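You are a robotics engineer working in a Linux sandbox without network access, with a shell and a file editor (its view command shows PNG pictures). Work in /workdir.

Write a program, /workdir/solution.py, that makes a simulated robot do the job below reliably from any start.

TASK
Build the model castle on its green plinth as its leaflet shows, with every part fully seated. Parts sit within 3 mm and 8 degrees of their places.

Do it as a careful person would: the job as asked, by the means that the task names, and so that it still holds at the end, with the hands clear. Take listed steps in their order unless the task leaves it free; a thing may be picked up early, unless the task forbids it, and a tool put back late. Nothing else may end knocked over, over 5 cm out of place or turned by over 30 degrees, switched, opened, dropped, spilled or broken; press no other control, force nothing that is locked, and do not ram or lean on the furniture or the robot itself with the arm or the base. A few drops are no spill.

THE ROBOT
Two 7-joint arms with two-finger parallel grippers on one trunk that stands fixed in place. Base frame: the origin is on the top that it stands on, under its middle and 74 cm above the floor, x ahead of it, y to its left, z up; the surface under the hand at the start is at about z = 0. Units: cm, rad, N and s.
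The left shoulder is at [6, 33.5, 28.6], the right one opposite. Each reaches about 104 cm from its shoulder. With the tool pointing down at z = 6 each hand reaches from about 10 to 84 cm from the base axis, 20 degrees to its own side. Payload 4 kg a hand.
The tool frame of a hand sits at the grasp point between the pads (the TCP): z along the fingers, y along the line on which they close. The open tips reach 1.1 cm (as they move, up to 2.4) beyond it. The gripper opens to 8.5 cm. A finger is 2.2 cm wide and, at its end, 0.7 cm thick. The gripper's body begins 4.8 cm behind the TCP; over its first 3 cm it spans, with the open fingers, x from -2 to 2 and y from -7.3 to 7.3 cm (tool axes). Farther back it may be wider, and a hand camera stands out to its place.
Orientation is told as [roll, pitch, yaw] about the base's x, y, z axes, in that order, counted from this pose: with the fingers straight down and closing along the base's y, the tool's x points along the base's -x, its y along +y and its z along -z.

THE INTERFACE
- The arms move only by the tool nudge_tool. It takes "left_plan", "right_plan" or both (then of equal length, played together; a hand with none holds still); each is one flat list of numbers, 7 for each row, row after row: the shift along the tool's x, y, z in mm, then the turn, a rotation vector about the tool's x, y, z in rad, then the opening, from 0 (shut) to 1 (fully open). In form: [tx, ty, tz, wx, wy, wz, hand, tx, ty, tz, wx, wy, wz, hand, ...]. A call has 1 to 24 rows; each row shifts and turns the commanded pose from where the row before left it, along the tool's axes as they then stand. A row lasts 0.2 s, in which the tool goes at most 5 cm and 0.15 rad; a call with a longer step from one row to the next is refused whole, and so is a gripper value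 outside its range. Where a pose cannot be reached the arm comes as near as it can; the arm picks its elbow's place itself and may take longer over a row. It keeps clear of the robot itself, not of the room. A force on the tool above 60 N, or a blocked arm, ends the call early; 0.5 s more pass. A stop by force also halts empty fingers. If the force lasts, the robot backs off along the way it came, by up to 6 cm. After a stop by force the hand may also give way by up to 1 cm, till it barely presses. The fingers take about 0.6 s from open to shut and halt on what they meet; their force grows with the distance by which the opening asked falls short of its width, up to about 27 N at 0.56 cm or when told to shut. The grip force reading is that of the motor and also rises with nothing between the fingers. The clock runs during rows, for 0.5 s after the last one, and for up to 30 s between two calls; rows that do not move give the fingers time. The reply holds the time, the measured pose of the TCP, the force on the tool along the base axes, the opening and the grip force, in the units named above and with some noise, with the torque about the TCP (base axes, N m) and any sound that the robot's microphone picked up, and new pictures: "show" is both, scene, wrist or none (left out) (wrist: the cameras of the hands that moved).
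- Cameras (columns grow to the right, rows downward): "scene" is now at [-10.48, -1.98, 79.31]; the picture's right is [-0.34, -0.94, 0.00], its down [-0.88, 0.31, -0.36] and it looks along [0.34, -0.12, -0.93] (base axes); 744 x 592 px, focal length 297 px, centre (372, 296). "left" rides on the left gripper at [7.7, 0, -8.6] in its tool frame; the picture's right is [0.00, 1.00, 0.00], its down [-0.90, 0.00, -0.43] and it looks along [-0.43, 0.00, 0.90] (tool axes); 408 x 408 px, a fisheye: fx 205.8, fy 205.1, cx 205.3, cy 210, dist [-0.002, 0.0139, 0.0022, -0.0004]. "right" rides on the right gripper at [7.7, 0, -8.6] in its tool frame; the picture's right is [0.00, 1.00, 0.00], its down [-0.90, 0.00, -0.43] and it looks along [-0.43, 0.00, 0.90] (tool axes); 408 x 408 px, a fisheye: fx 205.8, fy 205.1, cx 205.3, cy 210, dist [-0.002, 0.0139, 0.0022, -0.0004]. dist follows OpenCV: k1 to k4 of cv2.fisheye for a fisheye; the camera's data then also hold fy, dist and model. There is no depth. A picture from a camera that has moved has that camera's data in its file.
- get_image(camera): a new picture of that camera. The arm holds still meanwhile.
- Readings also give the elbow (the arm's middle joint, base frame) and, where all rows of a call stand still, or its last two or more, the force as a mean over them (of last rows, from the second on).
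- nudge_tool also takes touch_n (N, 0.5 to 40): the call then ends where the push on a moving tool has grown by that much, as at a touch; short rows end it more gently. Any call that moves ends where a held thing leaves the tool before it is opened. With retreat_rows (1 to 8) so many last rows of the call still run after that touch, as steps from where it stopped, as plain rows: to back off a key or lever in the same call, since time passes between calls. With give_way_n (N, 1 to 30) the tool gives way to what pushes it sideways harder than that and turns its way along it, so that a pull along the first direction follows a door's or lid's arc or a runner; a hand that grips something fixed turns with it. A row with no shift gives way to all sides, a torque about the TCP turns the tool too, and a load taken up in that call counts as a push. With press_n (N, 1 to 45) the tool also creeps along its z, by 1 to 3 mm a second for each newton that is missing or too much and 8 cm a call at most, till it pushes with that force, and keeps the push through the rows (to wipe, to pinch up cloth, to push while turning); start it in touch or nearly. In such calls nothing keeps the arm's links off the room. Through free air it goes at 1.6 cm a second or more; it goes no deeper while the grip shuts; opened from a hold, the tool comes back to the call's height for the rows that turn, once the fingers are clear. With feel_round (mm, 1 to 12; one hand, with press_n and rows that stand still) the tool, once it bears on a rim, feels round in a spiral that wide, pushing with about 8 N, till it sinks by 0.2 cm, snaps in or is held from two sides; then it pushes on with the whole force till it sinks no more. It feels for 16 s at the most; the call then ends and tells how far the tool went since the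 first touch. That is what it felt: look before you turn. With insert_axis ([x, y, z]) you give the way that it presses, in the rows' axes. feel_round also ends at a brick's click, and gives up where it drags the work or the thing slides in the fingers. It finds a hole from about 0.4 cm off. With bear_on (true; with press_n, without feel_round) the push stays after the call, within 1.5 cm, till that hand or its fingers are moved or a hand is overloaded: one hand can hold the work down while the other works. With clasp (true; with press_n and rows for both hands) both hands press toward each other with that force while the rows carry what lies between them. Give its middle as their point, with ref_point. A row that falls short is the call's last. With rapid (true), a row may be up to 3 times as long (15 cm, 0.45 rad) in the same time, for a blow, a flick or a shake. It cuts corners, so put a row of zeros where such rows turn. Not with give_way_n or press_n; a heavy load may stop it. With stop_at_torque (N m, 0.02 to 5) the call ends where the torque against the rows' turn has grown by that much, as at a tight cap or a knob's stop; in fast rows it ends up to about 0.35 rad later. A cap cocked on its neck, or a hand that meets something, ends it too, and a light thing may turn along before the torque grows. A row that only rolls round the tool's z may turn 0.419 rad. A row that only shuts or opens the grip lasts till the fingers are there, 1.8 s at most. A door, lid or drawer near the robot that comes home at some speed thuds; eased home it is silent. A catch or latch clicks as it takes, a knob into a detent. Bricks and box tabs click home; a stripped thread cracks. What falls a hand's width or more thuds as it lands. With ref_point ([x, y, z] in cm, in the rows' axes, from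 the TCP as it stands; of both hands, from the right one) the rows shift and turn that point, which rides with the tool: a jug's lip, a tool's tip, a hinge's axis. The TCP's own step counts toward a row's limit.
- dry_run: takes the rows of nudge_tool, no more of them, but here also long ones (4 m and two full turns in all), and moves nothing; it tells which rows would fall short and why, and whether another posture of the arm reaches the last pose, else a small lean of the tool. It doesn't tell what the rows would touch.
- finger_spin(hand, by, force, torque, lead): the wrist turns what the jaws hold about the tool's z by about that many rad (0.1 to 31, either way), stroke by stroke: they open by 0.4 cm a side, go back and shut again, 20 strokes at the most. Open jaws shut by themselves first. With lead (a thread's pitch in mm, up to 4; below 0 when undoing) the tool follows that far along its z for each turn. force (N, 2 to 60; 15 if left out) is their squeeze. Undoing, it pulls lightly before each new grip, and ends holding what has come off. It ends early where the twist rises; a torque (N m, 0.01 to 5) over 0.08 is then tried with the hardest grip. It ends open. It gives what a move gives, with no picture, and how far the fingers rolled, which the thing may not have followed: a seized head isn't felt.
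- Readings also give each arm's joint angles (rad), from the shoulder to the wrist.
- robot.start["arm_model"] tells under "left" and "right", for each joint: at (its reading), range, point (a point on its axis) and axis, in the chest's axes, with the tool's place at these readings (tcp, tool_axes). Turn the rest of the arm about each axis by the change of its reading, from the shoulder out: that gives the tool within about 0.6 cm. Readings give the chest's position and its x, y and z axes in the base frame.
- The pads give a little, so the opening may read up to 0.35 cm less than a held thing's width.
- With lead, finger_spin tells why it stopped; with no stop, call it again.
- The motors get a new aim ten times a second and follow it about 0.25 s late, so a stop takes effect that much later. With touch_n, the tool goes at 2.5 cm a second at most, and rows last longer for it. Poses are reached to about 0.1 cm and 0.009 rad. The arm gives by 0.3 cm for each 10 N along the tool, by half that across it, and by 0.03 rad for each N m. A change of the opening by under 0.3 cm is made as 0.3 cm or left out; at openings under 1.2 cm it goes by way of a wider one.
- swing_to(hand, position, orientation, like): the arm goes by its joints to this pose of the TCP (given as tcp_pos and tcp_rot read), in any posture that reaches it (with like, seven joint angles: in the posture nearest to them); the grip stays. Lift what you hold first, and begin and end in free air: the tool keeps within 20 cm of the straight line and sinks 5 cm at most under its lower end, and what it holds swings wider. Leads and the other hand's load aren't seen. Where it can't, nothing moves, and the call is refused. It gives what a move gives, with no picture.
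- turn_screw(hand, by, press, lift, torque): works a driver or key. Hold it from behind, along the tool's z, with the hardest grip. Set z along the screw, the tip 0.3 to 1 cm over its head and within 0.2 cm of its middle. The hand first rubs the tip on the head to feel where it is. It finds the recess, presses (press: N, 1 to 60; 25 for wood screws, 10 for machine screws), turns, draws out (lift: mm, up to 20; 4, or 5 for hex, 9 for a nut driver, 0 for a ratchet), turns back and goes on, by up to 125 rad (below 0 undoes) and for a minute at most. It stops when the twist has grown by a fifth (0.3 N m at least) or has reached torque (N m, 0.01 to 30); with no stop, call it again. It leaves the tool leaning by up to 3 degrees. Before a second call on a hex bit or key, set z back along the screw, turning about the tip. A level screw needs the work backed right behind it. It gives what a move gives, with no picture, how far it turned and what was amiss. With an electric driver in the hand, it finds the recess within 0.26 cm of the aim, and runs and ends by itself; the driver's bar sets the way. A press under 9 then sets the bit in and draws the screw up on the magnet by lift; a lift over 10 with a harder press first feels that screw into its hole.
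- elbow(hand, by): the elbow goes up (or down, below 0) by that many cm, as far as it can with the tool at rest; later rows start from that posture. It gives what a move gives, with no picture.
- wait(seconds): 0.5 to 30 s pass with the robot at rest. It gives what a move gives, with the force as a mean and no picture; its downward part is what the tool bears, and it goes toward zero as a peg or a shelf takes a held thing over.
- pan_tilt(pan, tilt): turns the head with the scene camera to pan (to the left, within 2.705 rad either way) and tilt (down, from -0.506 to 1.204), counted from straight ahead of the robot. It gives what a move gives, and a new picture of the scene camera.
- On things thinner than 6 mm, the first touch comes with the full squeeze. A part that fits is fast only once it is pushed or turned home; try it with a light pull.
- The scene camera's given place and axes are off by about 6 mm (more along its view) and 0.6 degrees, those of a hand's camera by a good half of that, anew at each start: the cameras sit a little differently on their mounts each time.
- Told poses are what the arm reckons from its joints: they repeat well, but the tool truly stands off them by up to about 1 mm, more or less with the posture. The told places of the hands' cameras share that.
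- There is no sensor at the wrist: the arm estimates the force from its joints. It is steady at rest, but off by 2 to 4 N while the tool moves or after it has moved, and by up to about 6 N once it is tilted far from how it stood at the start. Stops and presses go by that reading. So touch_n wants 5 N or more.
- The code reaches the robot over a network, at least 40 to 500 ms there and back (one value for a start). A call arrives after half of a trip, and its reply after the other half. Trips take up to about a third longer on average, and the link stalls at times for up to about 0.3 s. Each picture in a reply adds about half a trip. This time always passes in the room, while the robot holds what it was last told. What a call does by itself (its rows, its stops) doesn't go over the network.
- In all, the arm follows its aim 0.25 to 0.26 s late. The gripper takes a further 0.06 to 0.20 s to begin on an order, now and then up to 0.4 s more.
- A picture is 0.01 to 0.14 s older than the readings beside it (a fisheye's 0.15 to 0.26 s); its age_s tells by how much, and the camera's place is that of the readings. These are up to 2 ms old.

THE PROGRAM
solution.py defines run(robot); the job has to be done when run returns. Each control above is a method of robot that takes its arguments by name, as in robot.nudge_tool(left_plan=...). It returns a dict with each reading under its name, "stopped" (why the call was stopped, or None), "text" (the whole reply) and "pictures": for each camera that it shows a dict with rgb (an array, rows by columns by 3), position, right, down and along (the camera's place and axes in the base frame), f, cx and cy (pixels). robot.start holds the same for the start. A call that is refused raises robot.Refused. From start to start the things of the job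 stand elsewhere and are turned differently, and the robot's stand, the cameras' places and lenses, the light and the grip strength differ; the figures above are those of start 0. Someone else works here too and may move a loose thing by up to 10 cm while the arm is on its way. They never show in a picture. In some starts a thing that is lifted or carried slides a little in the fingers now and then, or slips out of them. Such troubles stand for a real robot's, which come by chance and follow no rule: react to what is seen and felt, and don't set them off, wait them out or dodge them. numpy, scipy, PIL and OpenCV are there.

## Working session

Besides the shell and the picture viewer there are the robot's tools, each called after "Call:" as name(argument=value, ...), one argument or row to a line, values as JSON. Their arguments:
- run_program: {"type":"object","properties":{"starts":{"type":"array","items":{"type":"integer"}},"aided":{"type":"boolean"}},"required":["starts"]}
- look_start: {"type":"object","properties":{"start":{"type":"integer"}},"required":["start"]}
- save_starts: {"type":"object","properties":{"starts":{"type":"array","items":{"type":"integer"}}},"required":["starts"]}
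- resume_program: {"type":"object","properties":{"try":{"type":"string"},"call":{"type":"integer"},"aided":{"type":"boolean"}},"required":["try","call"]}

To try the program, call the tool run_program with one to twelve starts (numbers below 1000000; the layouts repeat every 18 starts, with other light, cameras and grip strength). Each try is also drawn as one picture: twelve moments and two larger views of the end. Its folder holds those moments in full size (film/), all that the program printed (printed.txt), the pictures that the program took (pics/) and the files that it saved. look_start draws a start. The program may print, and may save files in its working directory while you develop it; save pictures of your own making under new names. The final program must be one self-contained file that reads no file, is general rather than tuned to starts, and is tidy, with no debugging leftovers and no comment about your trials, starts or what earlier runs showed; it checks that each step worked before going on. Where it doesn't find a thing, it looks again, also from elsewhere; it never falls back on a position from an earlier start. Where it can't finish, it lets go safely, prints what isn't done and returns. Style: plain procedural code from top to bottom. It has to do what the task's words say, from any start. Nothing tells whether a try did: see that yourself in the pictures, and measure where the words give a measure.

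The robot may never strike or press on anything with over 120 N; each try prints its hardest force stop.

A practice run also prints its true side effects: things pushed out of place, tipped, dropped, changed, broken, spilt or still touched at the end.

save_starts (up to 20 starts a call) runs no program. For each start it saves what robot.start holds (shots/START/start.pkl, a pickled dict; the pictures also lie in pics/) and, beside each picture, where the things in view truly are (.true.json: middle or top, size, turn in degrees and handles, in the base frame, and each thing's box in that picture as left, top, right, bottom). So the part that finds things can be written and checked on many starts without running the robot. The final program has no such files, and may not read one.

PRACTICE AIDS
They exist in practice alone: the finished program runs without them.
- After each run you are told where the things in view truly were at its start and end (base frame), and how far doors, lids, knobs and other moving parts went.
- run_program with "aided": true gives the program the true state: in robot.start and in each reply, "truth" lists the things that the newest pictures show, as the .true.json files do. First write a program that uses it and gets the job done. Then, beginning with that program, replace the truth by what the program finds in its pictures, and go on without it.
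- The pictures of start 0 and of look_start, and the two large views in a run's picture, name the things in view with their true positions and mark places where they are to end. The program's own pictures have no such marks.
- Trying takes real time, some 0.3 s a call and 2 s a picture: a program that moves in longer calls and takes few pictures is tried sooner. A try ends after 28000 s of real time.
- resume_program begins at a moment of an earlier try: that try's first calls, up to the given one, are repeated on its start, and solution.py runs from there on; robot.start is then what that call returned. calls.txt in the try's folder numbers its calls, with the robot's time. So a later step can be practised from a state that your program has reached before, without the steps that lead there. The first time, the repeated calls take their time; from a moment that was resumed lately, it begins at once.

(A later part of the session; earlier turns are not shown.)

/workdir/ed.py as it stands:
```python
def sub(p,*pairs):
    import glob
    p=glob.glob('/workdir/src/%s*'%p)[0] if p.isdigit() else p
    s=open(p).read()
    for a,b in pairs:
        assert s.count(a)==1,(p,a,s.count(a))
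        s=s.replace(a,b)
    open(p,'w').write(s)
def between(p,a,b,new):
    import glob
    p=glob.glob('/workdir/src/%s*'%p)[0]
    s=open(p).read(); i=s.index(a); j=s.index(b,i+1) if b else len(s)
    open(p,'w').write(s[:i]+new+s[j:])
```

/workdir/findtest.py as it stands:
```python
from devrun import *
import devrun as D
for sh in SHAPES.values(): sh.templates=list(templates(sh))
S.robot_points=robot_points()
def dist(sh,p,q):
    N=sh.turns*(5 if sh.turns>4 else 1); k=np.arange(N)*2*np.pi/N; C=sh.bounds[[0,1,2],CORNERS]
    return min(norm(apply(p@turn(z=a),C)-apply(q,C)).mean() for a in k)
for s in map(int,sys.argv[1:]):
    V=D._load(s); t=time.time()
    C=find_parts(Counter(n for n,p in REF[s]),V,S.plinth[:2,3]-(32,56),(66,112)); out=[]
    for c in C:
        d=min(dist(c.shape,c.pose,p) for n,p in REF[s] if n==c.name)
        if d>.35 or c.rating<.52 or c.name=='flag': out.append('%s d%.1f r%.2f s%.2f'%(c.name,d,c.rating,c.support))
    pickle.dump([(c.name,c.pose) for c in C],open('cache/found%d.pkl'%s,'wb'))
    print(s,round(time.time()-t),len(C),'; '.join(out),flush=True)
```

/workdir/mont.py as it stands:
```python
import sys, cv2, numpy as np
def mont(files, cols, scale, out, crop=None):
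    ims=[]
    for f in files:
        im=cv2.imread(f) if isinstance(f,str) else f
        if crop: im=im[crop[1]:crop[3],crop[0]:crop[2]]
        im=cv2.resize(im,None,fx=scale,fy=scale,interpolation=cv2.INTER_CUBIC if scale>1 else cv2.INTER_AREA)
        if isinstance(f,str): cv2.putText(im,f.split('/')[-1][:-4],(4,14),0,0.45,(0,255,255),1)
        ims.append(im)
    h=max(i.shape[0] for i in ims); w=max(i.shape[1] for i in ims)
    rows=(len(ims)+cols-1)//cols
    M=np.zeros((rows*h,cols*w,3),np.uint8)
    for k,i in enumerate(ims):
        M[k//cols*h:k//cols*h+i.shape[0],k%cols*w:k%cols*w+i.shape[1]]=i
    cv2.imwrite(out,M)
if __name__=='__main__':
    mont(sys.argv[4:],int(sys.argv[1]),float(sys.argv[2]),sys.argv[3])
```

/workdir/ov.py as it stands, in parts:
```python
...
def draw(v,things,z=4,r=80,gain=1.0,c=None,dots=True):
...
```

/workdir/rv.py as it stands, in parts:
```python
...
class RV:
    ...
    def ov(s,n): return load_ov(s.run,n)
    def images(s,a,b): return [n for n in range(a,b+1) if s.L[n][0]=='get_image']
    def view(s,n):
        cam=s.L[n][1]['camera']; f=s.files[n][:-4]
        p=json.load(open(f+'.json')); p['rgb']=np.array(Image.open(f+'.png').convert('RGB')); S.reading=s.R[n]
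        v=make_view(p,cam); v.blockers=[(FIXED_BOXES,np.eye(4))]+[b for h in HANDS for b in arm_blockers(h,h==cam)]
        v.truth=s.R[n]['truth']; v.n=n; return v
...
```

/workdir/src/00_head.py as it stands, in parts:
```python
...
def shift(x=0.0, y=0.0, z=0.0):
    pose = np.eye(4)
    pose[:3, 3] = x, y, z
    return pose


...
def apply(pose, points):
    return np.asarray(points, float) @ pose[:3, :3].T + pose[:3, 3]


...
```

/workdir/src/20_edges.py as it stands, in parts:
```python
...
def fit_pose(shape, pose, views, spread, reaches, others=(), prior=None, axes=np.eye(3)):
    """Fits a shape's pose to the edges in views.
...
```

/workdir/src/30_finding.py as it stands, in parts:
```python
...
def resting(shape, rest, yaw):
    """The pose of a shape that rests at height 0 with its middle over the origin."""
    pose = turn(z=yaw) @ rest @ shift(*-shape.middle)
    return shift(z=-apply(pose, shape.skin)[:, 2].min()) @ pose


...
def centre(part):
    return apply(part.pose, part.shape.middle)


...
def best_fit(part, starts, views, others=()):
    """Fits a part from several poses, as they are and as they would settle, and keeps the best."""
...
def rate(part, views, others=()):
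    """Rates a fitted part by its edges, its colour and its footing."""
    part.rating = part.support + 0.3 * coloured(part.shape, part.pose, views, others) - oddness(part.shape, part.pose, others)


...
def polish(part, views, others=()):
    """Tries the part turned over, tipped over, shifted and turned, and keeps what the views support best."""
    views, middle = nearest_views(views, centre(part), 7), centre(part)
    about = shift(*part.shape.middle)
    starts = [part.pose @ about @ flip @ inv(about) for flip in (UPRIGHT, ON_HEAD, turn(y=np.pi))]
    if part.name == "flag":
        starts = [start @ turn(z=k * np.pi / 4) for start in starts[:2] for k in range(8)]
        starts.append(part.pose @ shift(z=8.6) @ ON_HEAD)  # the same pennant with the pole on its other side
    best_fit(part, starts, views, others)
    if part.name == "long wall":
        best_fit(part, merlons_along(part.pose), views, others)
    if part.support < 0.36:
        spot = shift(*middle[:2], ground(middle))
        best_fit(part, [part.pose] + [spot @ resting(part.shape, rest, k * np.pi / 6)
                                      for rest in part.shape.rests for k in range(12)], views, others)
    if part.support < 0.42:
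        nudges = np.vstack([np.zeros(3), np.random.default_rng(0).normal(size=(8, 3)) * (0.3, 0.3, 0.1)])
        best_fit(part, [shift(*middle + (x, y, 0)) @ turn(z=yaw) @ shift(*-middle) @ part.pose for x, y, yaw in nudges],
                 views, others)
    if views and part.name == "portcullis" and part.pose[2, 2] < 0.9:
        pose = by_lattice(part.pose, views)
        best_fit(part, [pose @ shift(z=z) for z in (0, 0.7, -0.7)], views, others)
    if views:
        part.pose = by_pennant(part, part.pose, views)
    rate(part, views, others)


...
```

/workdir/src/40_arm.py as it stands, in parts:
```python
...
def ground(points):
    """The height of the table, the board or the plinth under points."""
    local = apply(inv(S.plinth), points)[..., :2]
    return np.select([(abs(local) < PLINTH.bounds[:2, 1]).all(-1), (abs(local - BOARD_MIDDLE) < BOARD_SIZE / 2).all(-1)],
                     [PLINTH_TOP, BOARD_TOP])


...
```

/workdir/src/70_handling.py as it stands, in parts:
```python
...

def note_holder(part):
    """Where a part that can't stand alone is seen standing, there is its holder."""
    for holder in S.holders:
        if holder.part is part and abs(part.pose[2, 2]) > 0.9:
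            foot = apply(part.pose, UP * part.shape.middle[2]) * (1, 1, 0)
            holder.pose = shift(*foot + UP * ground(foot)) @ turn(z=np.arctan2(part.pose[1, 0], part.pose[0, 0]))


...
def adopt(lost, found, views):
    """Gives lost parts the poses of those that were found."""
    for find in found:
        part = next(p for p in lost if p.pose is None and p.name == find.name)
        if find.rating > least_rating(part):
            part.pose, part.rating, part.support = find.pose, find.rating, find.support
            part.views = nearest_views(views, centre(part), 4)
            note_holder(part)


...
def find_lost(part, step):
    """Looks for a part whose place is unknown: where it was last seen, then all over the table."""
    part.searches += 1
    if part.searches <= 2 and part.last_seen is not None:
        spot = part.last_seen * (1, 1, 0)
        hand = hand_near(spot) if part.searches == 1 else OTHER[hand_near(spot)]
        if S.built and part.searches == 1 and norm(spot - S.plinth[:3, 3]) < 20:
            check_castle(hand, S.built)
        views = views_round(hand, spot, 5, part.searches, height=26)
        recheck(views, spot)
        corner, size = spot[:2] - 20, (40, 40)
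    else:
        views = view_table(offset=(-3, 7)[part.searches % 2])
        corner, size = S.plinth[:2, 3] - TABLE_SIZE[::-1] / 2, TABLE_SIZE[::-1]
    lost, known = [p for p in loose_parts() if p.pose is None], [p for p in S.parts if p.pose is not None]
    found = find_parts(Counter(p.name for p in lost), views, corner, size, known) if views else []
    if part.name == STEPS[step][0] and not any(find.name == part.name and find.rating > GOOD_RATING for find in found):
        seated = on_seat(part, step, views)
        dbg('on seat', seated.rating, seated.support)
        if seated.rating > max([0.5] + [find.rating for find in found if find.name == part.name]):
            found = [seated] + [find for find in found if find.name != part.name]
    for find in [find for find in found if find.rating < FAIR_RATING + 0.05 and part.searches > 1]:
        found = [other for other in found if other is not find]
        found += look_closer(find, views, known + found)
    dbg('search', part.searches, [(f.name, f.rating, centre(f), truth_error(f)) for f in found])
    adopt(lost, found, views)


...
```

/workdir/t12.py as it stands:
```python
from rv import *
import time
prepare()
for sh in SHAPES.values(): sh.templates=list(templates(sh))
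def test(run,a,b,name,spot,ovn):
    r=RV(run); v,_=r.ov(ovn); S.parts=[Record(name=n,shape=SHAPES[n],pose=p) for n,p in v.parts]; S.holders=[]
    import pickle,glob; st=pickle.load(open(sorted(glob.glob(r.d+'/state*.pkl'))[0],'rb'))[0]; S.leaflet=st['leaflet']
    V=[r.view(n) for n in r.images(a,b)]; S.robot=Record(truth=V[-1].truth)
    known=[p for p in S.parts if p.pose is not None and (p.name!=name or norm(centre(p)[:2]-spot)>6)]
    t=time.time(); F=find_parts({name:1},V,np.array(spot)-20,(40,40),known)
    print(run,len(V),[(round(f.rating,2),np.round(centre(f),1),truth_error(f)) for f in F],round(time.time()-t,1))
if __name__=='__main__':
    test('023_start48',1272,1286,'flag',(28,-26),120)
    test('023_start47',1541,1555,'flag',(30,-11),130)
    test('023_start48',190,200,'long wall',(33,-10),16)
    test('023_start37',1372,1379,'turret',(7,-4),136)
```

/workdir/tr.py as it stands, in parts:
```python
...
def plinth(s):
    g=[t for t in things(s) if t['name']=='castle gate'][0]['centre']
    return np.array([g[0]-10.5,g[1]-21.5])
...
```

View /workdir/v/ov.png

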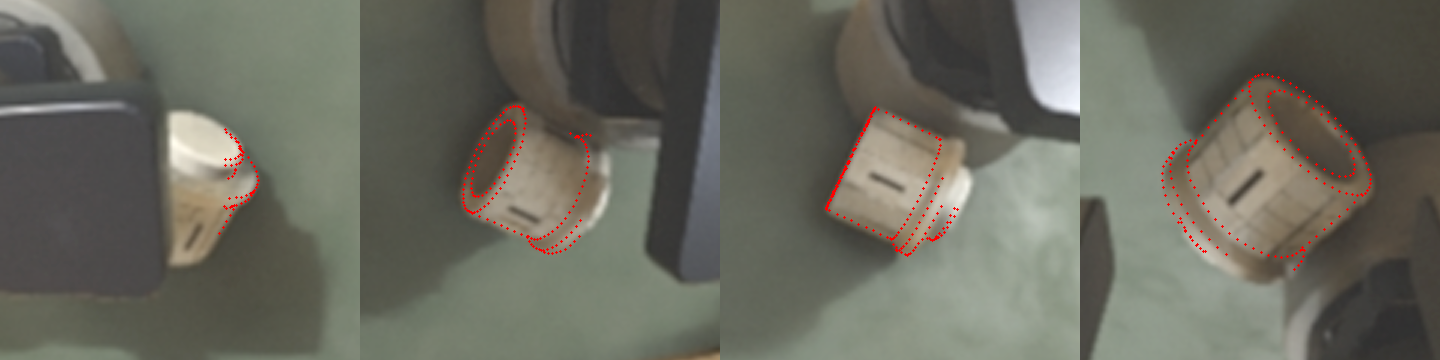

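```bash
cd /workdir && python3 - <<'E'
from rv import *
import time
r=RV('023_start37'); v,th=r.ov(136)
V=[r.view(n) for n in r.images(1372,1379)]
sh=SHAPES['turret']; S.robot=Record(truth=V[0].truth)
for reaches in ((12,9,6),(16,12,8),(10,10,7,7)):
  for c in ((6.8,-4.2),(7.6,-3.2),(5.8,-2.5),(6.0,-4.0)):
    t=time.time(); out=[]
    for k in range(12):
        f=fit_pose(sh,shift(*c)@resting(sh,ON_FACE,k*np.pi/6),V,(1,1,.1,.02,.02,.3),reaches)
        p=Record(shape=sh,name='turret'); best_fit(p,[f.pose],V); rate(p,V); out.append((p.rating,p.support,k,p.pose))
    o=max(out,key=lambda o:o[0]); print(reaches,c,np.round(o[:3],2),np.round(apply(o[3],sh.middle),2),round(time.time()-t,1))
E
```

```text
(12, 9, 6) (6.8, -4.2) [0.51 0.42 5.  ] [ 6.65 -3.19  2.32] 1.2
(12, 9, 6) (7.6, -3.2) [0.51 0.43 5.  ] [ 6.65 -3.19  2.32] 1.2
(12, 9, 6) (5.8, -2.5) [0.39 0.3  5.  ] [ 5.94 -2.85  2.17] 1.1
(12, 9, 6) (6.0, -4.0) [0.51 0.43 5.  ] [ 6.65 -3.19  2.33] 1.3
(16, 12, 8) (6.8, -4.2) [0.51 0.43 5.  ] [ 6.65 -3.19  2.32] 1.3
(16, 12, 8) (7.6, -3.2) [0.51 0.43 5.  ] [ 6.64 -3.19  2.33] 1.2
(16, 12, 8) (5.8, -2.5) [0.42 0.33 5.  ] [ 6.29 -3.01  2.36] 1.2
(16, 12, 8) (6.0, -4.0) [0.51 0.42 5.  ] [ 6.65 -3.19  2.33] 1.3
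(10, 10, 7, 7) (6.8, -4.2) [0.51 0.42 5.  ] [ 6.65 -3.19  2.32] 1.3
(10, 10, 7, 7) (7.6, -3.2) [0.51 0.43 5.  ] [ 6.65 -3.19  2.32] 1.3
(10, 10, 7, 7) (5.8, -2.5) [0.42 0.33 5.  ] [ 6.28 -3.    2.33] 1.3
(10, 10, 7, 7) (6.0, -4.0) [0.51 0.42 5.  ] [ 6.65 -3.19  2.33] 1.4
```

```bash
cd /workdir && python3 - <<'E'
from ed import *
sub('30',
('''        spot = shift(*middle[:2], ground(middle))
        best_fit(part, [part.pose] + [spot @ resting(part.shape, rest, k * np.pi / 6)
                                      for rest in part.shape.rests for k in range(12)], views, others)
''','''        starts = [shift(*middle[:2], ground(middle)) @ resting(part.shape, rest, k * np.pi / 6)
                  for rest in part.shape.rests for k in range(12)]
        rough = [fit_pose(part.shape, start, views, (1, 1, 0.1, 0.02, 0.02, 0.3), (16, 12, 8), others).pose for start in starts]
        best_fit(part, [part.pose] + rough, views, others)
'''))
E
python3 t12.py | tail -1; ls cache | tr '\n' ' '; (python3 findtest.py 0 1 2 3 4 5 6 > ft1.txt &  python3 findtest.py 7 8 9 10 11 12 > ft2.txt; wait); cat ft1.txt ft2.txt; cat plantest.py | head -30
```

```text
023_start37 3 [(np.float64(0.5), array([ 6.7, -3.2,  2.3]), 'T[0.07 0.00 -0.11] yaw+0 tilt 85/85')] 4.1
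cal0.pkl cal1.pkl cal10.pkl cal11.pkl cal12.pkl cal13.pkl cal14.pkl cal15.pkl cal16.pkl cal17.pkl cal2.pkl cal3.pkl cal4.pkl cal5.pkl cal6.pkl cal7.pkl cal8.pkl cal9.pkl cand0.pkl cand1.pkl cand2.pkl cand3.pkl cand4.pkl cand5.pkl cand6.pkl cand7.pkl cand8.pkl drift.pkl found0.pkl found1.pkl found2.pkl found3.pkl found4.pkl found5.pkl found6.pkl found7.pkl found8.pkl grips.pkl ref.pkl survey0.pkl survey1.pkl survey10.pkl survey11.pkl survey12.pkl survey2.pkl survey3.pkl survey4.pkl survey5.pkl survey6.pkl survey7.pkl survey8.pkl survey9.pkl 0 54 15 flag d0.3 r0.71 s0.32
1 45 15 flag d0.2 r0.67 s0.31
2 51 15 roof d0.4 r0.89 s0.60; flag d0.3 r0.72 s0.33
3 45 15 keep d0.9 r0.69 s0.50; flag d0.2 r0.67 s0.31; battlement d0.1 r0.49 s0.39
4 40 15 flag d0.1 r0.71 s0.33
5 49 15 flag d0.2 r0.72 s0.34
6 44 15 flag d0.3 r0.73 s0.36
7 44 15 flag d0.2 r0.68 s0.32; battlement d0.2 r0.52 s0.41
8 44 15 flag d0.2 r0.70 s0.33
9 45 15 flag d0.2 r0.71 s0.33
10 38 15 flag d0.3 r0.74 s0.35
11 47 15 flag d0.3 r0.67 s0.30
12 42 15 flag d0.1 r0.72 s0.34
from devrun import *
import devrun as D
exec(open('fake.py').read().replace('globals().update','D.__dict__.update'))
D.dbg=lambda *a,**k:None
prepare()
def setup(s):
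    R=FakeRobot(s); D.dev_start(R,s)
    if os.path.exists('cache/found%d.pkl'%s) and os.path.exists('cache/survey%d.pkl'%s):
        D._load(s); S.parts=[Record(name=n,shape=SHAPES[n],pose=p) for n,p in pickle.load(open('cache/found%d.pkl'%s,'rb'))]
    S.holders=[Record(shape=HOLDERS[p.name],pose=None,part=p) for p in S.parts if p.name in HOLDERS]
    for p in S.parts:
        q=settled(p.shape,p.pose)
        if distance(p.shape,q,p.pose)<.4: p.pose=q
        note_holder(p)
if __name__=='__main__':
  for s in map(int,sys.argv[1:]):
    setup(s); out=[]
    for step,(name,*_) in enumerate(STEPS):
        part=[p for p in loose_parts() if p.name==name][0]; t=time.time()
        P=plan_pick(part,step); t=time.time()-t
        if P is None: out.append('%s NONE %.0fs'%(name,t))
        elif P.action!='place' or t>4 or P.cost>.85: out.append('%s %s %s w%.1f sl%.1f/%.1f c%.1f m%.2f %.0fs'%(name,P.hand[0],P.action,P.width,slant(part.pose@P.spin@P.pose),slant(P.pose),P.cost,P.margin,t))
        part.pose=seat_of(step); S.built[step]=part
    print(s,'; '.join(out),flush=True)
```

```bash
cd /workdir && python3 - <<'E'
from ed import *
sub('70',
(''' FAIR_RATING + 0.05 and part.searches > 1]:''',''' FAIR_RATING + 0.05]:'''),
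('''    """Gives lost parts the poses of those that were found."""
    for find in found:
''','''    """Gives lost parts the poses of those that were found; a doubtful find only tells where to look."""
    for find in sorted(found, key=lambda find: -find.rating):
'''),
('''            note_holder(part)


def on_seat''','''            note_holder(part)
        elif part.last_seen is None:
            part.last_seen = centre(find)


def on_seat'''))
E
(python3 plantest.py 0 1 2 3 4 5 6 > ft1.txt 2>&1 &  python3 plantest.py 7 8 9 10 11 12 > ft2.txt 2>&1; wait); cat ft1.txt ft2.txt | cut -c1-420
```

```text
0 gatehouse top l set down w6.2 sl1.0/0.5 c0.3 m0.60 1s; tower foot r set down w4.4 sl0.0/0.3 c0.2 m0.60 9s
1 turret l hand over w4.4 sl1.0/2.1 c0.4 m0.60 2s
2 keep l set down w4.0 sl0.5/1.0 c0.2 m0.60 1s
3 short wall r hand over w5.1 sl0.3/1.3 c0.5 m0.60 1s; long wall r hand over w4.6 sl0.0/1.6 c1.2 m0.15 2s; keep r hand over w4.0 sl0.3/1.3 c0.2 m0.60 1s; gatehouse top l hand over w6.2 sl0.3/1.3 c0.3 m0.60 1s
4 tower foot r place w4.4 sl0.0/0.0 c0.3 m0.60 4s
5 short wall r set down w5.1 sl0.5/0.5 c0.7 m0.60 5s; roof r place w4.8 sl0.1/0.3 c1.0 m0.60 2s
6 short wall r hand over w5.1 sl0.3/1.8 c0.5 m0.60 2s; short wall r set down w5.1 sl0.5/0.5 c0.3 m0.60 4s; gatehouse top l set down w6.2 sl1.0/0.5 c0.3 m0.60 1s; tower foot r place w4.4 sl0.3/0.3 c0.4 m0.60 10s; turret r hand over w4.4 sl1.0/2.1 c0.4 m0.60 1s
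7 short wall l hand over w5.1 sl0.0/1.6 c0.5 m0.60 1s; keep r hand over w4.0 sl0.3/1.3 c0.2 m0.60 1s; turret r hand over w4.4 sl0.8/2.4 c0.4 m0.60 2s
8 turret l hand over w4.4 sl1.0/2.1 c0.4 m0.60 2s
9 short wall l hand over w5.1 sl0.0/1.6 c0.5 m0.60 1s; tower foot r place w4.4 sl0.3/0.3 c0.4 m0.60 10s; roof l set down w4.8 sl0.5/0.8 c0.9 m0.60 7s
10 keep l hand over w4.0 sl0.5/2.1 c0.3 m0.60 2s; gatehouse top l hand over w6.2 sl0.3/1.3 c0.3 m0.60 3s; tower foot r set down w4.4 sl0.0/0.3 c0.2 m0.60 13s
11 
12 gatehouse top l hand over w6.2 sl0.3/1.3 c0.3 m0.60 3s
```

Call:
run_program(
  starts=[49,50,51,52,53,57],
  aided=true,
)

```text
start 49: the program ran to its end; ended at 1282 s after 597 calls; force stops 0; side effects: none; picture: runs/024_start49/film.png
truly, at the start (base frame, cm): long castle wall middle [46.3, -9.7, 3.2], turned 86.0 degrees; short castle wall middle [45.1, -22.7, 3.2], turned -114.0 degrees; short castle wall middle [37.1, -17.7, 3.2], turned 127.0 degrees; castle gate middle [41.0, 33.0, 4.2], turned -90.0 degrees; portcullis middle [32.5, -8.5, 4.6], turned -90.0 degrees; gatehouse top middle [47.2, 36.5, 2.5], turned 26.0 degrees; grey tower foot middle [16.2, 11.9, 2.7], turned -111.0 degrees; white turret middle [19.9, 30.7, 3.1], turned 39.0 degrees; blue turret roof middle [25.5, 49.4, 3.0], turned -23.0 degrees; grey tower foot middle [45.0, 11.3, 3.1], turned -11.0 degrees; white turret middle [31.5, 37.5, 3.1], turned -90.0 degrees; blue turret roof middle [33.7, 44.4, 3.0], turned 17.0 degrees; castle keep middle [25.9, -32.2, 2.0], turned -25.0 degrees; keep battlement middle [18.9, -26.5, 2.0], turned 156.0 degrees; red flag middle [41.5, -23.5, 3.5], turned -90.0 degrees; castle leaflet middle [61.4, 9.8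, 13.3], turned -87.0 degrees
truly, at the end (base frame, cm): long castle wall middle [35.6, 11.6, 3.9], turned -90.0 degrees; short castle wall middle [32.1, 3.6, 3.9], turned 180.0 degrees; short castle wall middle [32.1, 19.5, 3.9], turned 0.0 degrees; castle gate middle [26.9, 11.6, 4.9], turned 90.0 degrees; portcullis middle [26.8, 11.6, 5.3], turned 90.0 degrees; gatehouse top middle [26.9, 11.6, 8.4], turned 89.0 degrees; grey tower foot middle [26.9, 3.6, 4.4], turned -86.0 degrees; white turret middle [26.9, 19.6, 8.0], turned -82.0 degrees; blue turret roof middle [26.9, 3.6, 11.5], turned -71.0 degrees; grey tower foot middle [26.9, 19.6, 4.4], turned -120.0 degrees; white turret middle [26.9, 3.6, 8.0], turned 106.0 degrees; blue turret roof middle [27.0, 19.6, 11.5], turned -74.0 degrees; castle keep middle [31.8, 11.5, 5.7], turned 0.0 degrees; keep battlement middle [31.7, 11.6, 10.4], turned -90.0 degrees; red flag middle [31.8, 10.5, 12.9], turned -90.0 degrees
The castle is built.
built 15 calls 597 real 1593

start 50: the program ran to its end; ended at 1825 s after 838 calls; force stops 0; side effects: none; picture: runs/024_start50/film.png
truly, at the start (base frame, cm): long castle wall middle [45.6, -3.1, 3.2], turned -83.0 degrees; short castle wall middle [27.8, -21.7, 3.2], turned 11.0 degrees; short castle wall middle [14.6, -31.3, 0.6], turned 54.0 degrees; castle gate middle [41.0, 23.0, 4.2], turned -90.0 degrees; portcullis middle [32.5, -18.5, 4.6], turned -90.0 degrees; gatehouse top middle [38.7, 35.3, 2.5], turned -2.0 degrees; grey tower foot middle [25.6, 17.9, 3.1], turned 16.0 degrees; white turret middle [18.8, 27.8, 3.1], turned -55.0 degrees; blue turret roof middle [48.9, 30.2, 3.0], turned 35.0 degrees; grey tower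 foot middle [34.8, 20.6, 3.1], turned 30.0 degrees; white turret middle [26.9, 27.1, 3.1], turned 15.0 degrees; blue turret roof middle [43.5, 41.3, 2.6], turned -107.0 degrees; castle keep middle [42.7, -25.9, 5.0], turned -106.0 degrees; keep battlement middle [19.8, -22.9, 2.3], turned 174.0 degrees; red flag middle [41.5, -33.5, 3.5], turned -90.0 degrees; castle leaflet middle [61.7, 1.8, 13.3], turned -91.0 degrees
truly, at the end (base frame, cm): long castle wall middle [35.7, 1.5, 3.9], turned 90.0 degrees; short castle wall middle [32.2, 9.5, 3.9], turned 0.0 degrees; short castle wall middle [32.2, -6.6, 3.9], turned 0.0 degrees; castle gate middle [27.0, 1.4, 4.9], turned -90.0 degrees; portcullis middle [27.0, 1.4, 5.3], turned 90.0 degrees; gatehouse top middle [27.0, 1.4, 8.4], turned 90.0 degrees; grey tower foot middle [27.0, -6.5, 4.4], turned -3.0 degrees; white turret middle [27.0, -6.5, 8.0], turned -166.0 degrees; blue turret roof middle [27.0, 9.4, 11.5], turned -55.0 degrees; grey tower foot middle [27.0, 9.4, 4.4], turned 177.0 degrees; white turret middle [27.0, 9.4, 8.0], turned -78.0 degrees; blue turret roof middle [26.9, -6.5, 11.5], turned 103.0 degrees; castle keep middle [31.8, 1.4, 5.7], turned 90.0 degrees; keep battlement middle [31.8, 1.4, 10.4], turned 90.0 degrees; red flag middle [31.7, 0.3, 12.9], turned -92.0 degrees
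short wall: the short wall has slid in the left hand
long wall: the long wall does not go in
turret: the turret does not go in
battlement: the battlement has slipped out of the left hand
The castle is built.
built 15 calls 838 real 2325

start 51: the program ran to its end; ended at 1495 s after 646 calls; force stops 0; side effects: none; picture: runs/024_start51/film.png
truly, at the start (base frame, cm): long castle wall middle [42.5, -6.5, 3.2], turned -32.0 degrees; short castle wall middle [14.7, -26.6, 0.6], turned 108.0 degrees; short castle wall middle [26.3, -10.5, 3.2], turned 85.0 degrees; castle gate middle [41.0, 33.0, 4.2], turned -90.0 degrees; portcullis middle [32.5, -8.5, 4.6], turned -90.0 degrees; gatehouse top middle [48.2, 38.6, 2.5], turned -119.0 degrees; grey tower foot middle [46.8, 46.6, 3.1], turned -28.0 degrees; white turret middle [19.6, 36.5, 3.1], turned 167.0 degrees; blue turret roof middle [20.2, 45.1, 3.0], turned 23.0 degrees; grey tower foot middle [31.5, 29.5, 3.1], turned -90.0 degrees; white turret middle [35.2, 36.5, 3.1], turned -123.0 degrees; blue turret roof middle [34.8, 46.4, 3.0], turned 9.0 degrees; castle keep middle [46.7, -19.4, 5.0], turned 164.0 degrees; keep battlement middle [17.2, -10.7, 2.1], turned 60.0 degrees; red flag middle [41.5, -23.6, 3.5], turned -90.0 degrees; castle plinth middle [30.5, 11.5, 2.0], turned -90.0 degrees
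truly, at the end (base frame, cm): long castle wall middle [35.6, 11.6, 3.9], turned 90.0 degrees; short castle wall middle [32.1, 3.6, 3.9], turned 180.0 degrees; short castle wall middle [32.1, 19.5, 3.9], turned 0.0 degrees; castle gate middle [26.9, 11.6, 4.9], turned -90.0 degrees; portcullis middle [26.9, 11.6, 5.3], turned 90.0 degrees; gatehouse top middle [26.9, 11.5, 8.4], turned 89.0 degrees; grey tower foot middle [26.9, 19.5, 4.4], turned -115.0 degrees; white turret middle [26.9, 3.6, 8.0], turned 23.0 degrees; blue turret roof middle [27.0, 3.6, 11.5], turned -158.0 degrees; grey tower foot middle [26.9, 3.6, 4.4], turned -116.0 degrees; white turret middle [26.9, 19.6, 8.0], turned 145.0 degrees; blue turret roof middle [26.9, 19.6, 11.5], turned -81.0 degrees; castle keep middle [31.7, 11.5, 5.7], turned 180.0 degrees; keep battlement middle [31.7, 11.6, 10.4], turned 0.0 degrees; red flag middle [31.7, 10.5, 12.9], turned -89.0 degrees
tower foot: the tower foot is not where it was seen
The castle is built.
built 15 calls 646 real 1848

start 52: the program ran to its end; ended at 1364 s after 644 calls; force stops 0; side effects: none; picture: runs/024_start52/film.png
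truly, at the start (base frame, cm): long castle wall middle [46.5, 0.5, 3.2], turned 110.0 degrees; short castle wall middle [14.4, -12.4, 0.6], turned -69.0 degrees; short castle wall middle [25.8, -34.9, 3.2], turned 156.0 degrees; castle gate middle [41.0, 23.0, 4.2], turned -90.0 degrees; portcullis middle [32.5, -18.5, 4.6], turned -90.0 degrees; gatehouse top middle [21.1, 38.3, 2.5], turned 99.0 degrees; grey tower foot middle [19.3, 17.5, 3.1], turned -47.0 degrees; white turret middle [38.3, 37.9, 3.1], turned 51.0 degrees; blue turret roof middle [50.9, 27.8, 2.6], turned 148.0 degrees; grey tower foot middle [31.5, 19.5, 3.1], turned -90.0 degrees; white turret middle [25.3, 28.7, 3.1], turned -98.0 degrees; blue turret roof middle [47.0, 36.4, 3.0], turned -116.0 degrees; castle keep middle [44.4, -24.8, 5.0], turned 3.0 degrees; keep battlement middle [34.7, -32.2, 2.3], turned 88.0 degrees; red flag middle [41.5, -33.5, 3.5], turned -90.0 degrees; castle leaflet middle [61.5, 1.5, 13.3], turned -90.0 degrees
truly, at the end (base frame, cm): long castle wall middle [35.6, 1.5, 3.9], turned -90.0 degrees; short castle wall middle [32.1, -6.5, 3.9], turned -180.0 degrees; short castle wall middle [32.1, 9.5, 3.9], turned 0.0 degrees; castle gate middle [26.9, 1.5, 4.9], turned -90.0 degrees; portcullis middle [26.8, 1.6, 5.3], turned 90.0 degrees; gatehouse top middle [26.9, 1.5, 8.4], turned -90.0 degrees; grey tower foot middle [26.9, -6.5, 4.4], turned -83.0 degrees; white turret middle [26.9, -6.5, 8.0], turned -40.0 degrees; blue turret roof middle [26.9, -6.5, 11.5], turned 55.0 degrees; grey tower foot middle [26.9, 9.5, 4.4], turned 58.0 degrees; white turret middle [27.0, 9.5, 8.0], turned 171.0 degrees; blue turret roof middle [27.0, 9.6, 11.5],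 turned 154.0 degrees; castle keep middle [31.7, 1.5, 5.7], turned -180.0 degrees; keep battlement middle [31.8, 1.4, 10.4], turned 90.0 degrees; red flag middle [31.8, 0.4, 12.9], turned -89.0 degrees
the flag is not in its seat
The castle is built.
built 15 calls 644 real 1633

start 53: the program ran to its end; ended at 1572 s after 752 calls; force stops 0; side effects: none; picture: runs/024_start53/film.png
truly, at the start (base frame, cm): long castle wall middle [44.9, -10.6, 3.2], turned -66.0 degrees; short castle wall middle [37.8, -26.2, 3.2], turned -63.0 degrees; short castle wall middle [37.3, -17.2, 3.2], turned 87.0 degrees; castle gate middle [41.0, 33.0, 4.2], turned -90.0 degrees; portcullis middle [32.5, -8.5, 4.6], turned -90.0 degrees; gatehouse top middle [49.6, 41.7, 2.4], turned -178.0 degrees; grey tower foot middle [18.8, 25.5, 3.1], turned 84.0 degrees; white turret middle [23.8, 34.0, 3.1], turned -90.0 degrees; blue turret roof middle [18.5, 49.5, 2.7], turned -73.0 degrees; grey tower foot middle [46.0, 16.6, 3.1], turned -112.0 degrees; white turret middle [35.0, 37.7, 3.1], turned -7.0 degrees; blue turret roof middle [45.4, 50.6, 2.8], turned 50.0 degrees; castle keep middle [20.5, -24.8, 5.0], turned -142.0 degrees; keep battlement middle [26.6, -17.8, 2.3], turned 110.0 degrees; red flag middle [41.5, -23.6, 3.5], turned -90.0 degrees; castle leaflet middle [62.6, 7.6, 13.3], turned -90.0 degrees
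truly, at the end (base frame, cm): long castle wall middle [35.6, 11.5, 3.9], turned 90.0 degrees; short castle wall middle [32.1, 3.5, 3.9], turned 180.0 degrees; short castle wall middle [32.2, 19.6, 3.9], turned 0.0 degrees; castle gate middle [26.9, 11.5, 4.9], turned -90.0 degrees; portcullis middle [26.8, 11.5, 5.3], turned 90.0 degrees; gatehouse top middle [26.9, 11.6, 8.4], turned -90.0 degrees; grey tower foot middle [26.9, 3.5, 4.4], turned 25.0 degrees; white turret middle [26.9, 3.6, 8.0], turned 179.0 degrees; blue turret roof middle [26.8, 3.6, 11.5], turned 24.0 degrees; grey tower foot middle [26.9, 19.6, 4.4], turned 132.0 degrees; white turret middle [26.9, 19.6, 8.0], turned -99.0 degrees; blue turret roof middle [26.9, 19.7, 11.5], turned -107.0 degrees; castle keep middle [31.7, 11.5, 5.7], turned -90.0 degrees; keep battlement middle [31.7, 11.5, 10.4], turned 90.0 degrees; red flag middle [31.6, 10.5, 12.9], turned -91.0 degrees
portcullis: the portcullis has slipped out of the right hand
portcullis: the portcullis has slipped out of the left hand
flag: the flag has slid in the right hand
the flag is not in its seat
The castle is built.
built 15 calls 752 real 1908

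start 57: the program ran to its end; ended at 2390 s after 1182 calls; force stops 0; side effects: none; picture: runs/024_start57/film.png
truly, at the start (base frame, cm): long castle wall middle [51.4, -15.2, 0.6], turned -90.0 degrees; short castle wall middle [16.5, -4.2, 2.3], turned 103.0 degrees; short castle wall middle [33.9, -39.7, 0.6], turned -6.0 degrees; castle gate middle [41.0, 23.0, 4.2], turned -90.0 degrees; portcullis middle [32.5, -18.5, 4.6], turned -90.0 degrees; gatehouse top middle [50.6, 39.5, 1.3], turned 105.0 degrees; grey tower foot middle [40.8, 40.7, 2.8], turned -124.0 degrees; white turret middle [15.9, 29.0, 2.7], turned 23.0 degrees; blue turret roof middle [20.8, 39.1, 3.0], turned -54.0 degrees; grey tower foot middle [45.3, 10.3, 3.1], turned -105.0 degrees; white turret middle [18.4, 10.3, 3.1], turned -17.0 degrees; blue turret roof middle [31.5, 35.3, 3.0], turned -90.0 degrees; castle keep middle [23.4, -43.2, 2.0], turned 7.0 degrees; keep battlement middle [49.6, -31.2, 2.1], turned -157.0 degrees; red flag middle [41.5, -33.5, 3.5], turned -90.0 degrees; castle leaflet middle [63.4, 1.2, 13.3], turned -89.0 degrees
truly, at the end (base frame, cm): long castle wall middle [38.5, 2.0, 1.5], turned -89.0 degrees; short castle wall middle [38.5, -18.6, 3.2], turned -180.0 degrees; short castle wall middle [28.2, -5.7, 3.9], turned 176.0 degrees; castle gate middle [39.4, 23.0, 4.2], turned -95.0 degrees; portcullis middle [27.2, -17.7, 4.5], turned -95.0 degrees; gatehouse top middle [50.6, 39.5, 1.3], turned 105.0 degrees; grey tower foot middle [40.8, 40.9, 2.7], turned -127.0 degrees; white turret middle [14.7, 30.0, 2.6], turned 37.0 degrees; blue turret roof middle [20.6, 40.6, 3.0], turned -59.0 degrees; grey tower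 foot middle [43.0, 9.9, 3.1], turned -108.0 degrees; white turret middle [15.9, 12.1, 3.1], turned -22.0 degrees; blue turret roof middle [31.0, 36.0, 3.0], turned -95.0 degrees; castle keep middle [23.4, -43.2, 2.0], turned 7.0 degrees; keep battlement middle [48.3, -31.6, 1.4], turned -151.0 degrees
short wall: the short wall does not go in
short wall: the short wall does not go in
long wall: the right hand did not get hold of the long wall
the long wall is not in its seat
the short wall is not in its seat
the short wall is not in its seat
short wall: the short wall has slid in the right hand
Not done: short wall, short wall, long wall, keep, gate, portcullis, gatehouse top, tower foot, tower foot, turret, turret, roof, roof, battlement, flag
built 0 calls 1182 real 3370
```

```bash
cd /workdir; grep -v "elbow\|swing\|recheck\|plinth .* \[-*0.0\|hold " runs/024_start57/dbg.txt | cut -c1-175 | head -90
```

```text
 118  341 | stock (0.67 0.57 0.58 0.68 0.60 0.55 0.61 0.61 0.71 0.63 0.64 0.74 0.82 0.66 0.56)
 118  341 | STEP 0 short wall
 126  383 | inspected short wall 3 0.57 0.39 [-0.03 0.07 -0.03] T[-0.12 0.00 0.00] yaw+0 tilt 0/0
 126  384 | pick left place 1.20 0.21 0.60 0.00 0.00
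 130  389 | before grip 0.55 0.72 [0.24 -0.05 0.00] T[0.11 -0.04 0.00] yaw-0 tilt 0/0 <ov1>
 133  392 | closed 0.10 False 1.20 1.20 (0.90 0.90 2.00)
 134  394 | action place
 136  401 | plinth 0.61 [0.16 0.03 -0.03] -2.10
 141  425 | measured 0.41 0.51 0.43 T[0.10 -0.03 0.39] yaw-0 tilt 0/0 T[0.08 0.03 0.02] yaw+0 tilt 1/0 <ov3>
 146  435 | touch 0 [0.03 -0.02 0.42] (-0.10 -0.20 2.10) True T[-0.00 0.08 -0.04] yaw+0 tilt 0/0
 147  438 | pressed 0.41 (-0.30 0.80 10.00) T[-0.00 0.08 -0.04] yaw+0 tilt 0/0
 151  444 | touch 1 [-0.03 -0.02 0.43] (-0.10 -1.00 1.60) True T[0.10 0.04 -0.05] yaw+0 tilt 0/0
 152  447 | pressed 0.41 (-1.50 -0.10 11.80) T[0.10 0.04 -0.05] yaw+0 tilt 0/0
 156  454 | touch 2 [0.01 -0.06 0.45] (2.40 0.60 1.00) True T[0.05 0.05 -0.05] yaw+0 tilt 0/1
 157  457 | pressed 0.43 (1.30 2.40 13.00) T[0.05 0.05 -0.05] yaw+0 tilt 0/1
 161  465 | touch 3 [0.01 0.01 0.42] (-0.10 -0.50 2.10) True T[0.07 0.03 -0.05] yaw+0 tilt 0/0
 162  467 | pressed 0.41 (-0.80 0.70 11.20) T[0.07 0.03 -0.05] yaw+0 tilt 0/0
 164  472 | TROUBLE the short wall does not go in
 165  476 | action place
 172  499 | measured 0.40 0.53 0.36 T[0.10 -0.00 0.33] yaw+0 tilt 0/0 T[0.06 0.05 -0.06] yaw+0 tilt 1/0 <ov9>
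 172  499 | SLID 0.40
 177  510 | touch 0 [0.009 0.021 0.018] (0.70 -0.90 1.30) True T[0.02 0.06 -0.05] yaw+0 tilt 0/1
 180  514 | seat 0 1 0.46 0.48 0.05 0.10 0.41 0 T[0.02 0.06 -0.05] yaw+0 tilt 0/0 <ov11>
 180  514 | STEP 1 short wall
 188  532 | inspected short wall 3 0.69 0.47 [0.025 -0.008 0.005] T[-0.08 -0.04 0.00] yaw+1 tilt 90/90
 188  533 | pick right hand over 5.10 0.52 0.60 1.31 0.26
 192  542 | before grip 0.52 0.81 [0.03 0.06 0.00] T[-0.05 0.02 0.00] yaw+0 tilt 90/90 <ov12>
 195  545 | closed 0.02 False 5.07 5.10 (0.50 0.30 -2.40)
 196  547 | action hand over
 201  561 | measured 0.70 0.49 0.18 T[0.03 -0.16 0.59] yaw-0 tilt 37/37 T[0.05 -0.19 -0.08] yaw-1 tilt 37/37 <ov13>
 201  561 | SLID 0.70
 201  561 | offered T[0.05 -0.18 -0.08] yaw-1 tilt 37/37 <ov14>
 204  566 | closed 0.10 False 1.20 1.20 (-0.30 1.40 2.10)
 207  575 | action place
 214  594 | touch 0 [0.06 -0.04 0.46] (-1.30 -1.60 2.40) True T[-0.15 0.05 -0.14] yaw+0 tilt 0/1
 215  597 | pressed 0.44 (-3.10 -0.10 11.40) T[-0.15 0.05 -0.04] yaw+0 tilt 0/1
 219  603 | touch 1 [-0.06 0.02 0.45] (-1.00 -1.50 1.30) True T[-0.02 0.04 -0.12] yaw+0 tilt 0/1
 220  606 | pressed 0.44 (-4.10 1.40 11.80) T[-0.02 0.04 -0.02] yaw+0 tilt 0/1
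 224  614 | touch 2 [-0.05 -0.02 0.41] (-0.30 -0.50 1.00) True T[-0.03 0.05 -0.01] yaw+0 tilt 0/1
 225  616 | pressed 0.38 (-2.50 2.60 13.70) T[-0.03 0.05 -0.01] yaw+0 tilt 0/0
 229  624 | touch 3 [-0.04 -0.02 0.42] (0.00 -1.40 -0.10) True T[-0.01 0.07 -0.01] yaw+0 tilt 0/1
 230  628 | pressed 0.40 (-4.80 2.60 14.30) T[-0.01 0.07 -0.01] yaw+0 tilt 0/0
 232  633 | TROUBLE the short wall does not go in
 232  634 | action place
 238  660 | measured 0.40 0.47 0.33 T[-0.01 -0.03 0.36] yaw-0 tilt 0/0 T[0.07 -0.07 -0.01] yaw-1 tilt 0/0 <ov21>
 238  660 | SLID 0.40
 243  673 | touch 0 [-0.011 0.035 0.043] (-0.70 -0.10 1.60) True T[0.06 -0.08 -0.03] yaw-1 tilt 0/0
 246  677 | seat 1 1 0.47 0.50 0.05 0.10 0.41 0 T[0.06 -0.08 -0.03] yaw-1 tilt 0/0 <ov23>
 246  677 | STEP 2 long wall
 255  701 | inspected long wall 3 0.58 0.47 [-0.03 1.83 -0.08] T[-0.09 0.03 0.23] yaw+0 tilt 94/90
 255  703 | pick right hand over 4.60 0.83 0.15 1.57 0.07
 259  710 | before grip 0.50 0.76 [-0.048 -0.012 -0.003] T[-0.13 0.02 0.23] yaw-0 tilt 94/90 <ov24>
 262  715 | closed 0.06 False 0.00 4.60 (4.50 -0.10 6.40)
 275  739 | on seat 0.26 0.25
 283  763 | closer long wall 0.48 [51.02 -15.26 0.00] ((0.59 [51.14 -17.03 0.94] T[-0.06 -1.73 0.34] yaw-0 tilt 100/90))
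 283  763 | search 1 ((long wall 0.59 [51.14 -17.03 0.94] T[-0.06 -1.73 0.34] yaw-0 tilt 100/90))
 301  801 | on seat 0.26 0.25
 301  801 | search 1 ((long wall 0.54 [51.10 -15.27 0.75] T[-0.10 0.03 0.15] yaw-0 tilt 93/90))
 308  825 | inspected long wall 3 0.57 0.38 [0.18 -1.79 0.33] T[0.08 -1.77 0.48] yaw-0 tilt 101/90
 308  826 | pick right hand over 4.60 0.83 0.60 1.57 0.19
 311  834 | before grip 0.45 0.63 [0.09 -0.14 -0.00] T[0.17 -1.91 0.48] yaw+0 tilt 101/90 <ov25>
 314  839 | closed 0.12 False 0.00 4.60 (5.40 0.50 1.10)
 328  876 | on seat 0.29 0.29
 336  905 | closer long wall 0.51 [50.02 -15.43 0.00] ((0.56 [50.01 -13.64 1.12] T[0.01 1.86 0.52] yaw-0 tilt 105/90))
 336  905 | search 1 ((battlement 0.53 [48.87 -31.43 2.02] T[-0.03 0.07 0.02] yaw+0 tilt 13/12) (long wall 0.56 [50.01 -13.64 1.12] T[0.01 1.86 0.52] yaw-0 tilt 105/90))
 343  929 | inspected long wall 3 0.66 0.49 [-0.04 -1.80 -0.11] T[-0.03 0.06 0.41] yaw-0 tilt 102/90
 343  933 | pick right hand over 4.60 1.01 0.60 1.57 0.33
 346  940 | before grip 0.39 0.77 [-0.10 0.12 0.00] T[-0.14 0.18 0.41] yaw-0 tilt 102/90 <ov26>
 349  946 | closed 0.12 False 0.00 4.60 (4.40 -2.10 0.80)
 363  972 | on seat 0.25 0.24
 371  991 | closer long wall 0.46 [48.34 -15.38 0.00] ((0.47 [48.38 -15.35 0.45] T[-0.02 0.15 -0.15] yaw+0 tilt 88/90))
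 371  991 | search 1 ((long wall 0.47 [48.38 -15.35 0.45] T[-0.02 0.15 -0.15] yaw+0 tilt 88/90))
 384 1019 | on seat 0.23 0.23
 396 1050 | closer long wall 0.49 [48.56 -15.55 0.00] ((0.42 [48.29 -15.48 0.93] T[-0.11 0.02 0.33] yaw+0 tilt 90/90))
 396 1050 | search 2 ((long wall 0.42 [48.29 -15.48 0.93] T[-0.11 0.02 0.33] yaw+0 tilt 90/90))
 485 1187 | on seat 0.16 0.16
 495 1227 | closer long wall 0.48 [48.37 -15.45 0.00] ((0.48 [48.38 -15.42 0.69] T[-0.02 0.08 0.09] yaw+0 tilt 91/90))
 495 1227 | search 3 ((long wall 0.48 [48.38 -15.42 0.69] T[-0.02 0.08 0.09] yaw+0 tilt 91/90))
 502 1252 | inspected long wall 3 0.50 0.40 [0.00 -0.07 0.47] T[-0.01 0.01 0.56] yaw+0 tilt 97/90
 502 1253 | pick right hand over 4.60 0.63 0.60 1.57 0.13
 505 1260 | before grip 0.38 0.75 [-0.057 0.012 -0.001] T[-0.07 0.02 0.56] yaw+0 tilt 97/90 <ov27>
 508 1266 | closed 0.07 False 0.00 4.60 (5.60 -1.20 4.00)
 521 1290 | on seat 0.08 0.22
 529 1310 | closer long wall 0.45 [46.38 -15.35 0.00] ((0.48 [46.44 -15.37 0.59] T[-0.16 0.13 -0.01] yaw+0 tilt 90/90))
 529 1310 | search 1 ((long wall 0.48 [46.44 -15.37 0.59] T[-0.16 0.13 -0.01] yaw+0 tilt 90/90))
 539 1338 | inspected long wall 3 0.47 0.49 [0.034 -0.022 0.036] T[-0.13 0.11 0.03] yaw+0 tilt 90/90
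 562 1392 | closer portcullis 0.51 [26.84 -17.74 0.00] ((0.50 [26.77 -17.66 4.46] T[-0.43 0.04 -0.04] yaw+1 tilt 1/6))
 562 1392 | search 1 ((portcullis 0.50 [26.77 -17.66 4.46] T[-0.43 0.04 -0.04] yaw+1 tilt 1/6))
 571 1418 | inspected long wall 3 0.49 0.49 [0.014 -0.035 0.031] T[-0.11 0.08 0.06] yaw+0 tilt 90/90
 571 1421 | pick right hand over 4.60 1.12 0.15 1.57 0.01
```

```bash
cd /workdir && python3 - <<'E'
from rv import *
r=RV('024_start57'); v,th=r.ov(24)
V=[r.view(n) for n in r.images(247,255)]+[v]+[r.view(n) for n in r.images(263,283)][-2:]
ims=[draw(w,th,z=2,r=125,dots=k==3) for k,w in enumerate(V)]
mont(ims,3,1,'v/ov.png')
for n in range(259,266): print(n,r.L[n][0],np.round(r.R[n]['right_tcp_pos'],2),r.R[n]['right_grip_width'],r.R[n]['right_force'],[(t['name'][:12],t['centre'],t['tilt']) for t in r.R[n]['truth'] if 'long' in t['name'] or 'plinth' in t['name']])
print(S.plinth[:3,3]); print(r.R[262]['right_tcp_rot'])
E
grep -n "STEP 2 " -A14 runs/021_start39/dbg.txt | grep -v "elbow\|recheck" | cut -c1-150 | head -12
```

```text
259 get_image [ 51.81 -22.25   7.98] 5.28 [0.4, 0.6, -1.1] [('long castle ', [51.4, -15.2, 0.6], 90)]
260 nudge_tool [ 51.63 -22.18   6.91] 5.28 [2.2, 1.1, -0.7] [('long castle ', [51.4, -15.2, 0.6], 90)]
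261 nudge_tool [ 51.35 -22.16   2.92] 5.28 [1.1, 1.0, -0.4] [('long castle ', [51.4, -15.2, 0.6], 90)]
262 nudge_tool [ 51.82 -22.15   3.56] 0.0 [4.5, -0.1, 6.4] [('long castle ', [50.7, -15.3, 0.6], 90)]
263 nudge_tool [ 51.84 -22.13   3.56] 5.33 [1.8, 0.5, -3.8] [('long castle ', [51.2, -15.3, 0.6], 90)]
264 nudge_tool [ 51.45 -22.25   7.4 ] 5.33 [0.6, 1.7, -2.9] [('long castle ', [51.2, -15.3, 0.6], 90)]
265 nudge_tool [ 51.78 -22.3   12.42] 5.33 [0.4, 0.6, -2.4] [('long castle ', [51.2, -15.3, 0.6], 90)]
[30.5215319   1.4114572   2.17091674]
[-0.061, 0.005, -1.578]
43:  73  240 | STEP 2 long wall
46-  83  266 | inspected long wall 3 0.72 0.52 [0.002 -0.005 -0.048] T[-0.06 0.11 0.00] yaw-0 tilt 90/90
47-  83  267 | pick right hand over 4.60 1.21 0.15 1.57 0.00
49-  87  274 | before grip 0.58 0.78 [0.09 -0.10 0.00] T[0.02 0.00 0.00] yaw-0 tilt 90/90 <ov11>
50-  90  279 | closed 0.09 False 4.60 4.60 (-0.20 -0.70 2.20)
51-  91  281 | action hand over
54-  99  306 | measured 0.56 0.16 T[-0.02 0.08 0.09] yaw-0 tilt 45/45 T[-0.06 0.16 0.02] yaw+0 tilt 45/45 <ov12>
55-  99  306 | offered T[-0.05 0.15 0.04] yaw+0 tilt 46/45 <ov13>
56- 102  313 | closed 0.09 False 1.20 1.20 (0.10 0.70 -1.10)
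57- 106  323 | action place
```

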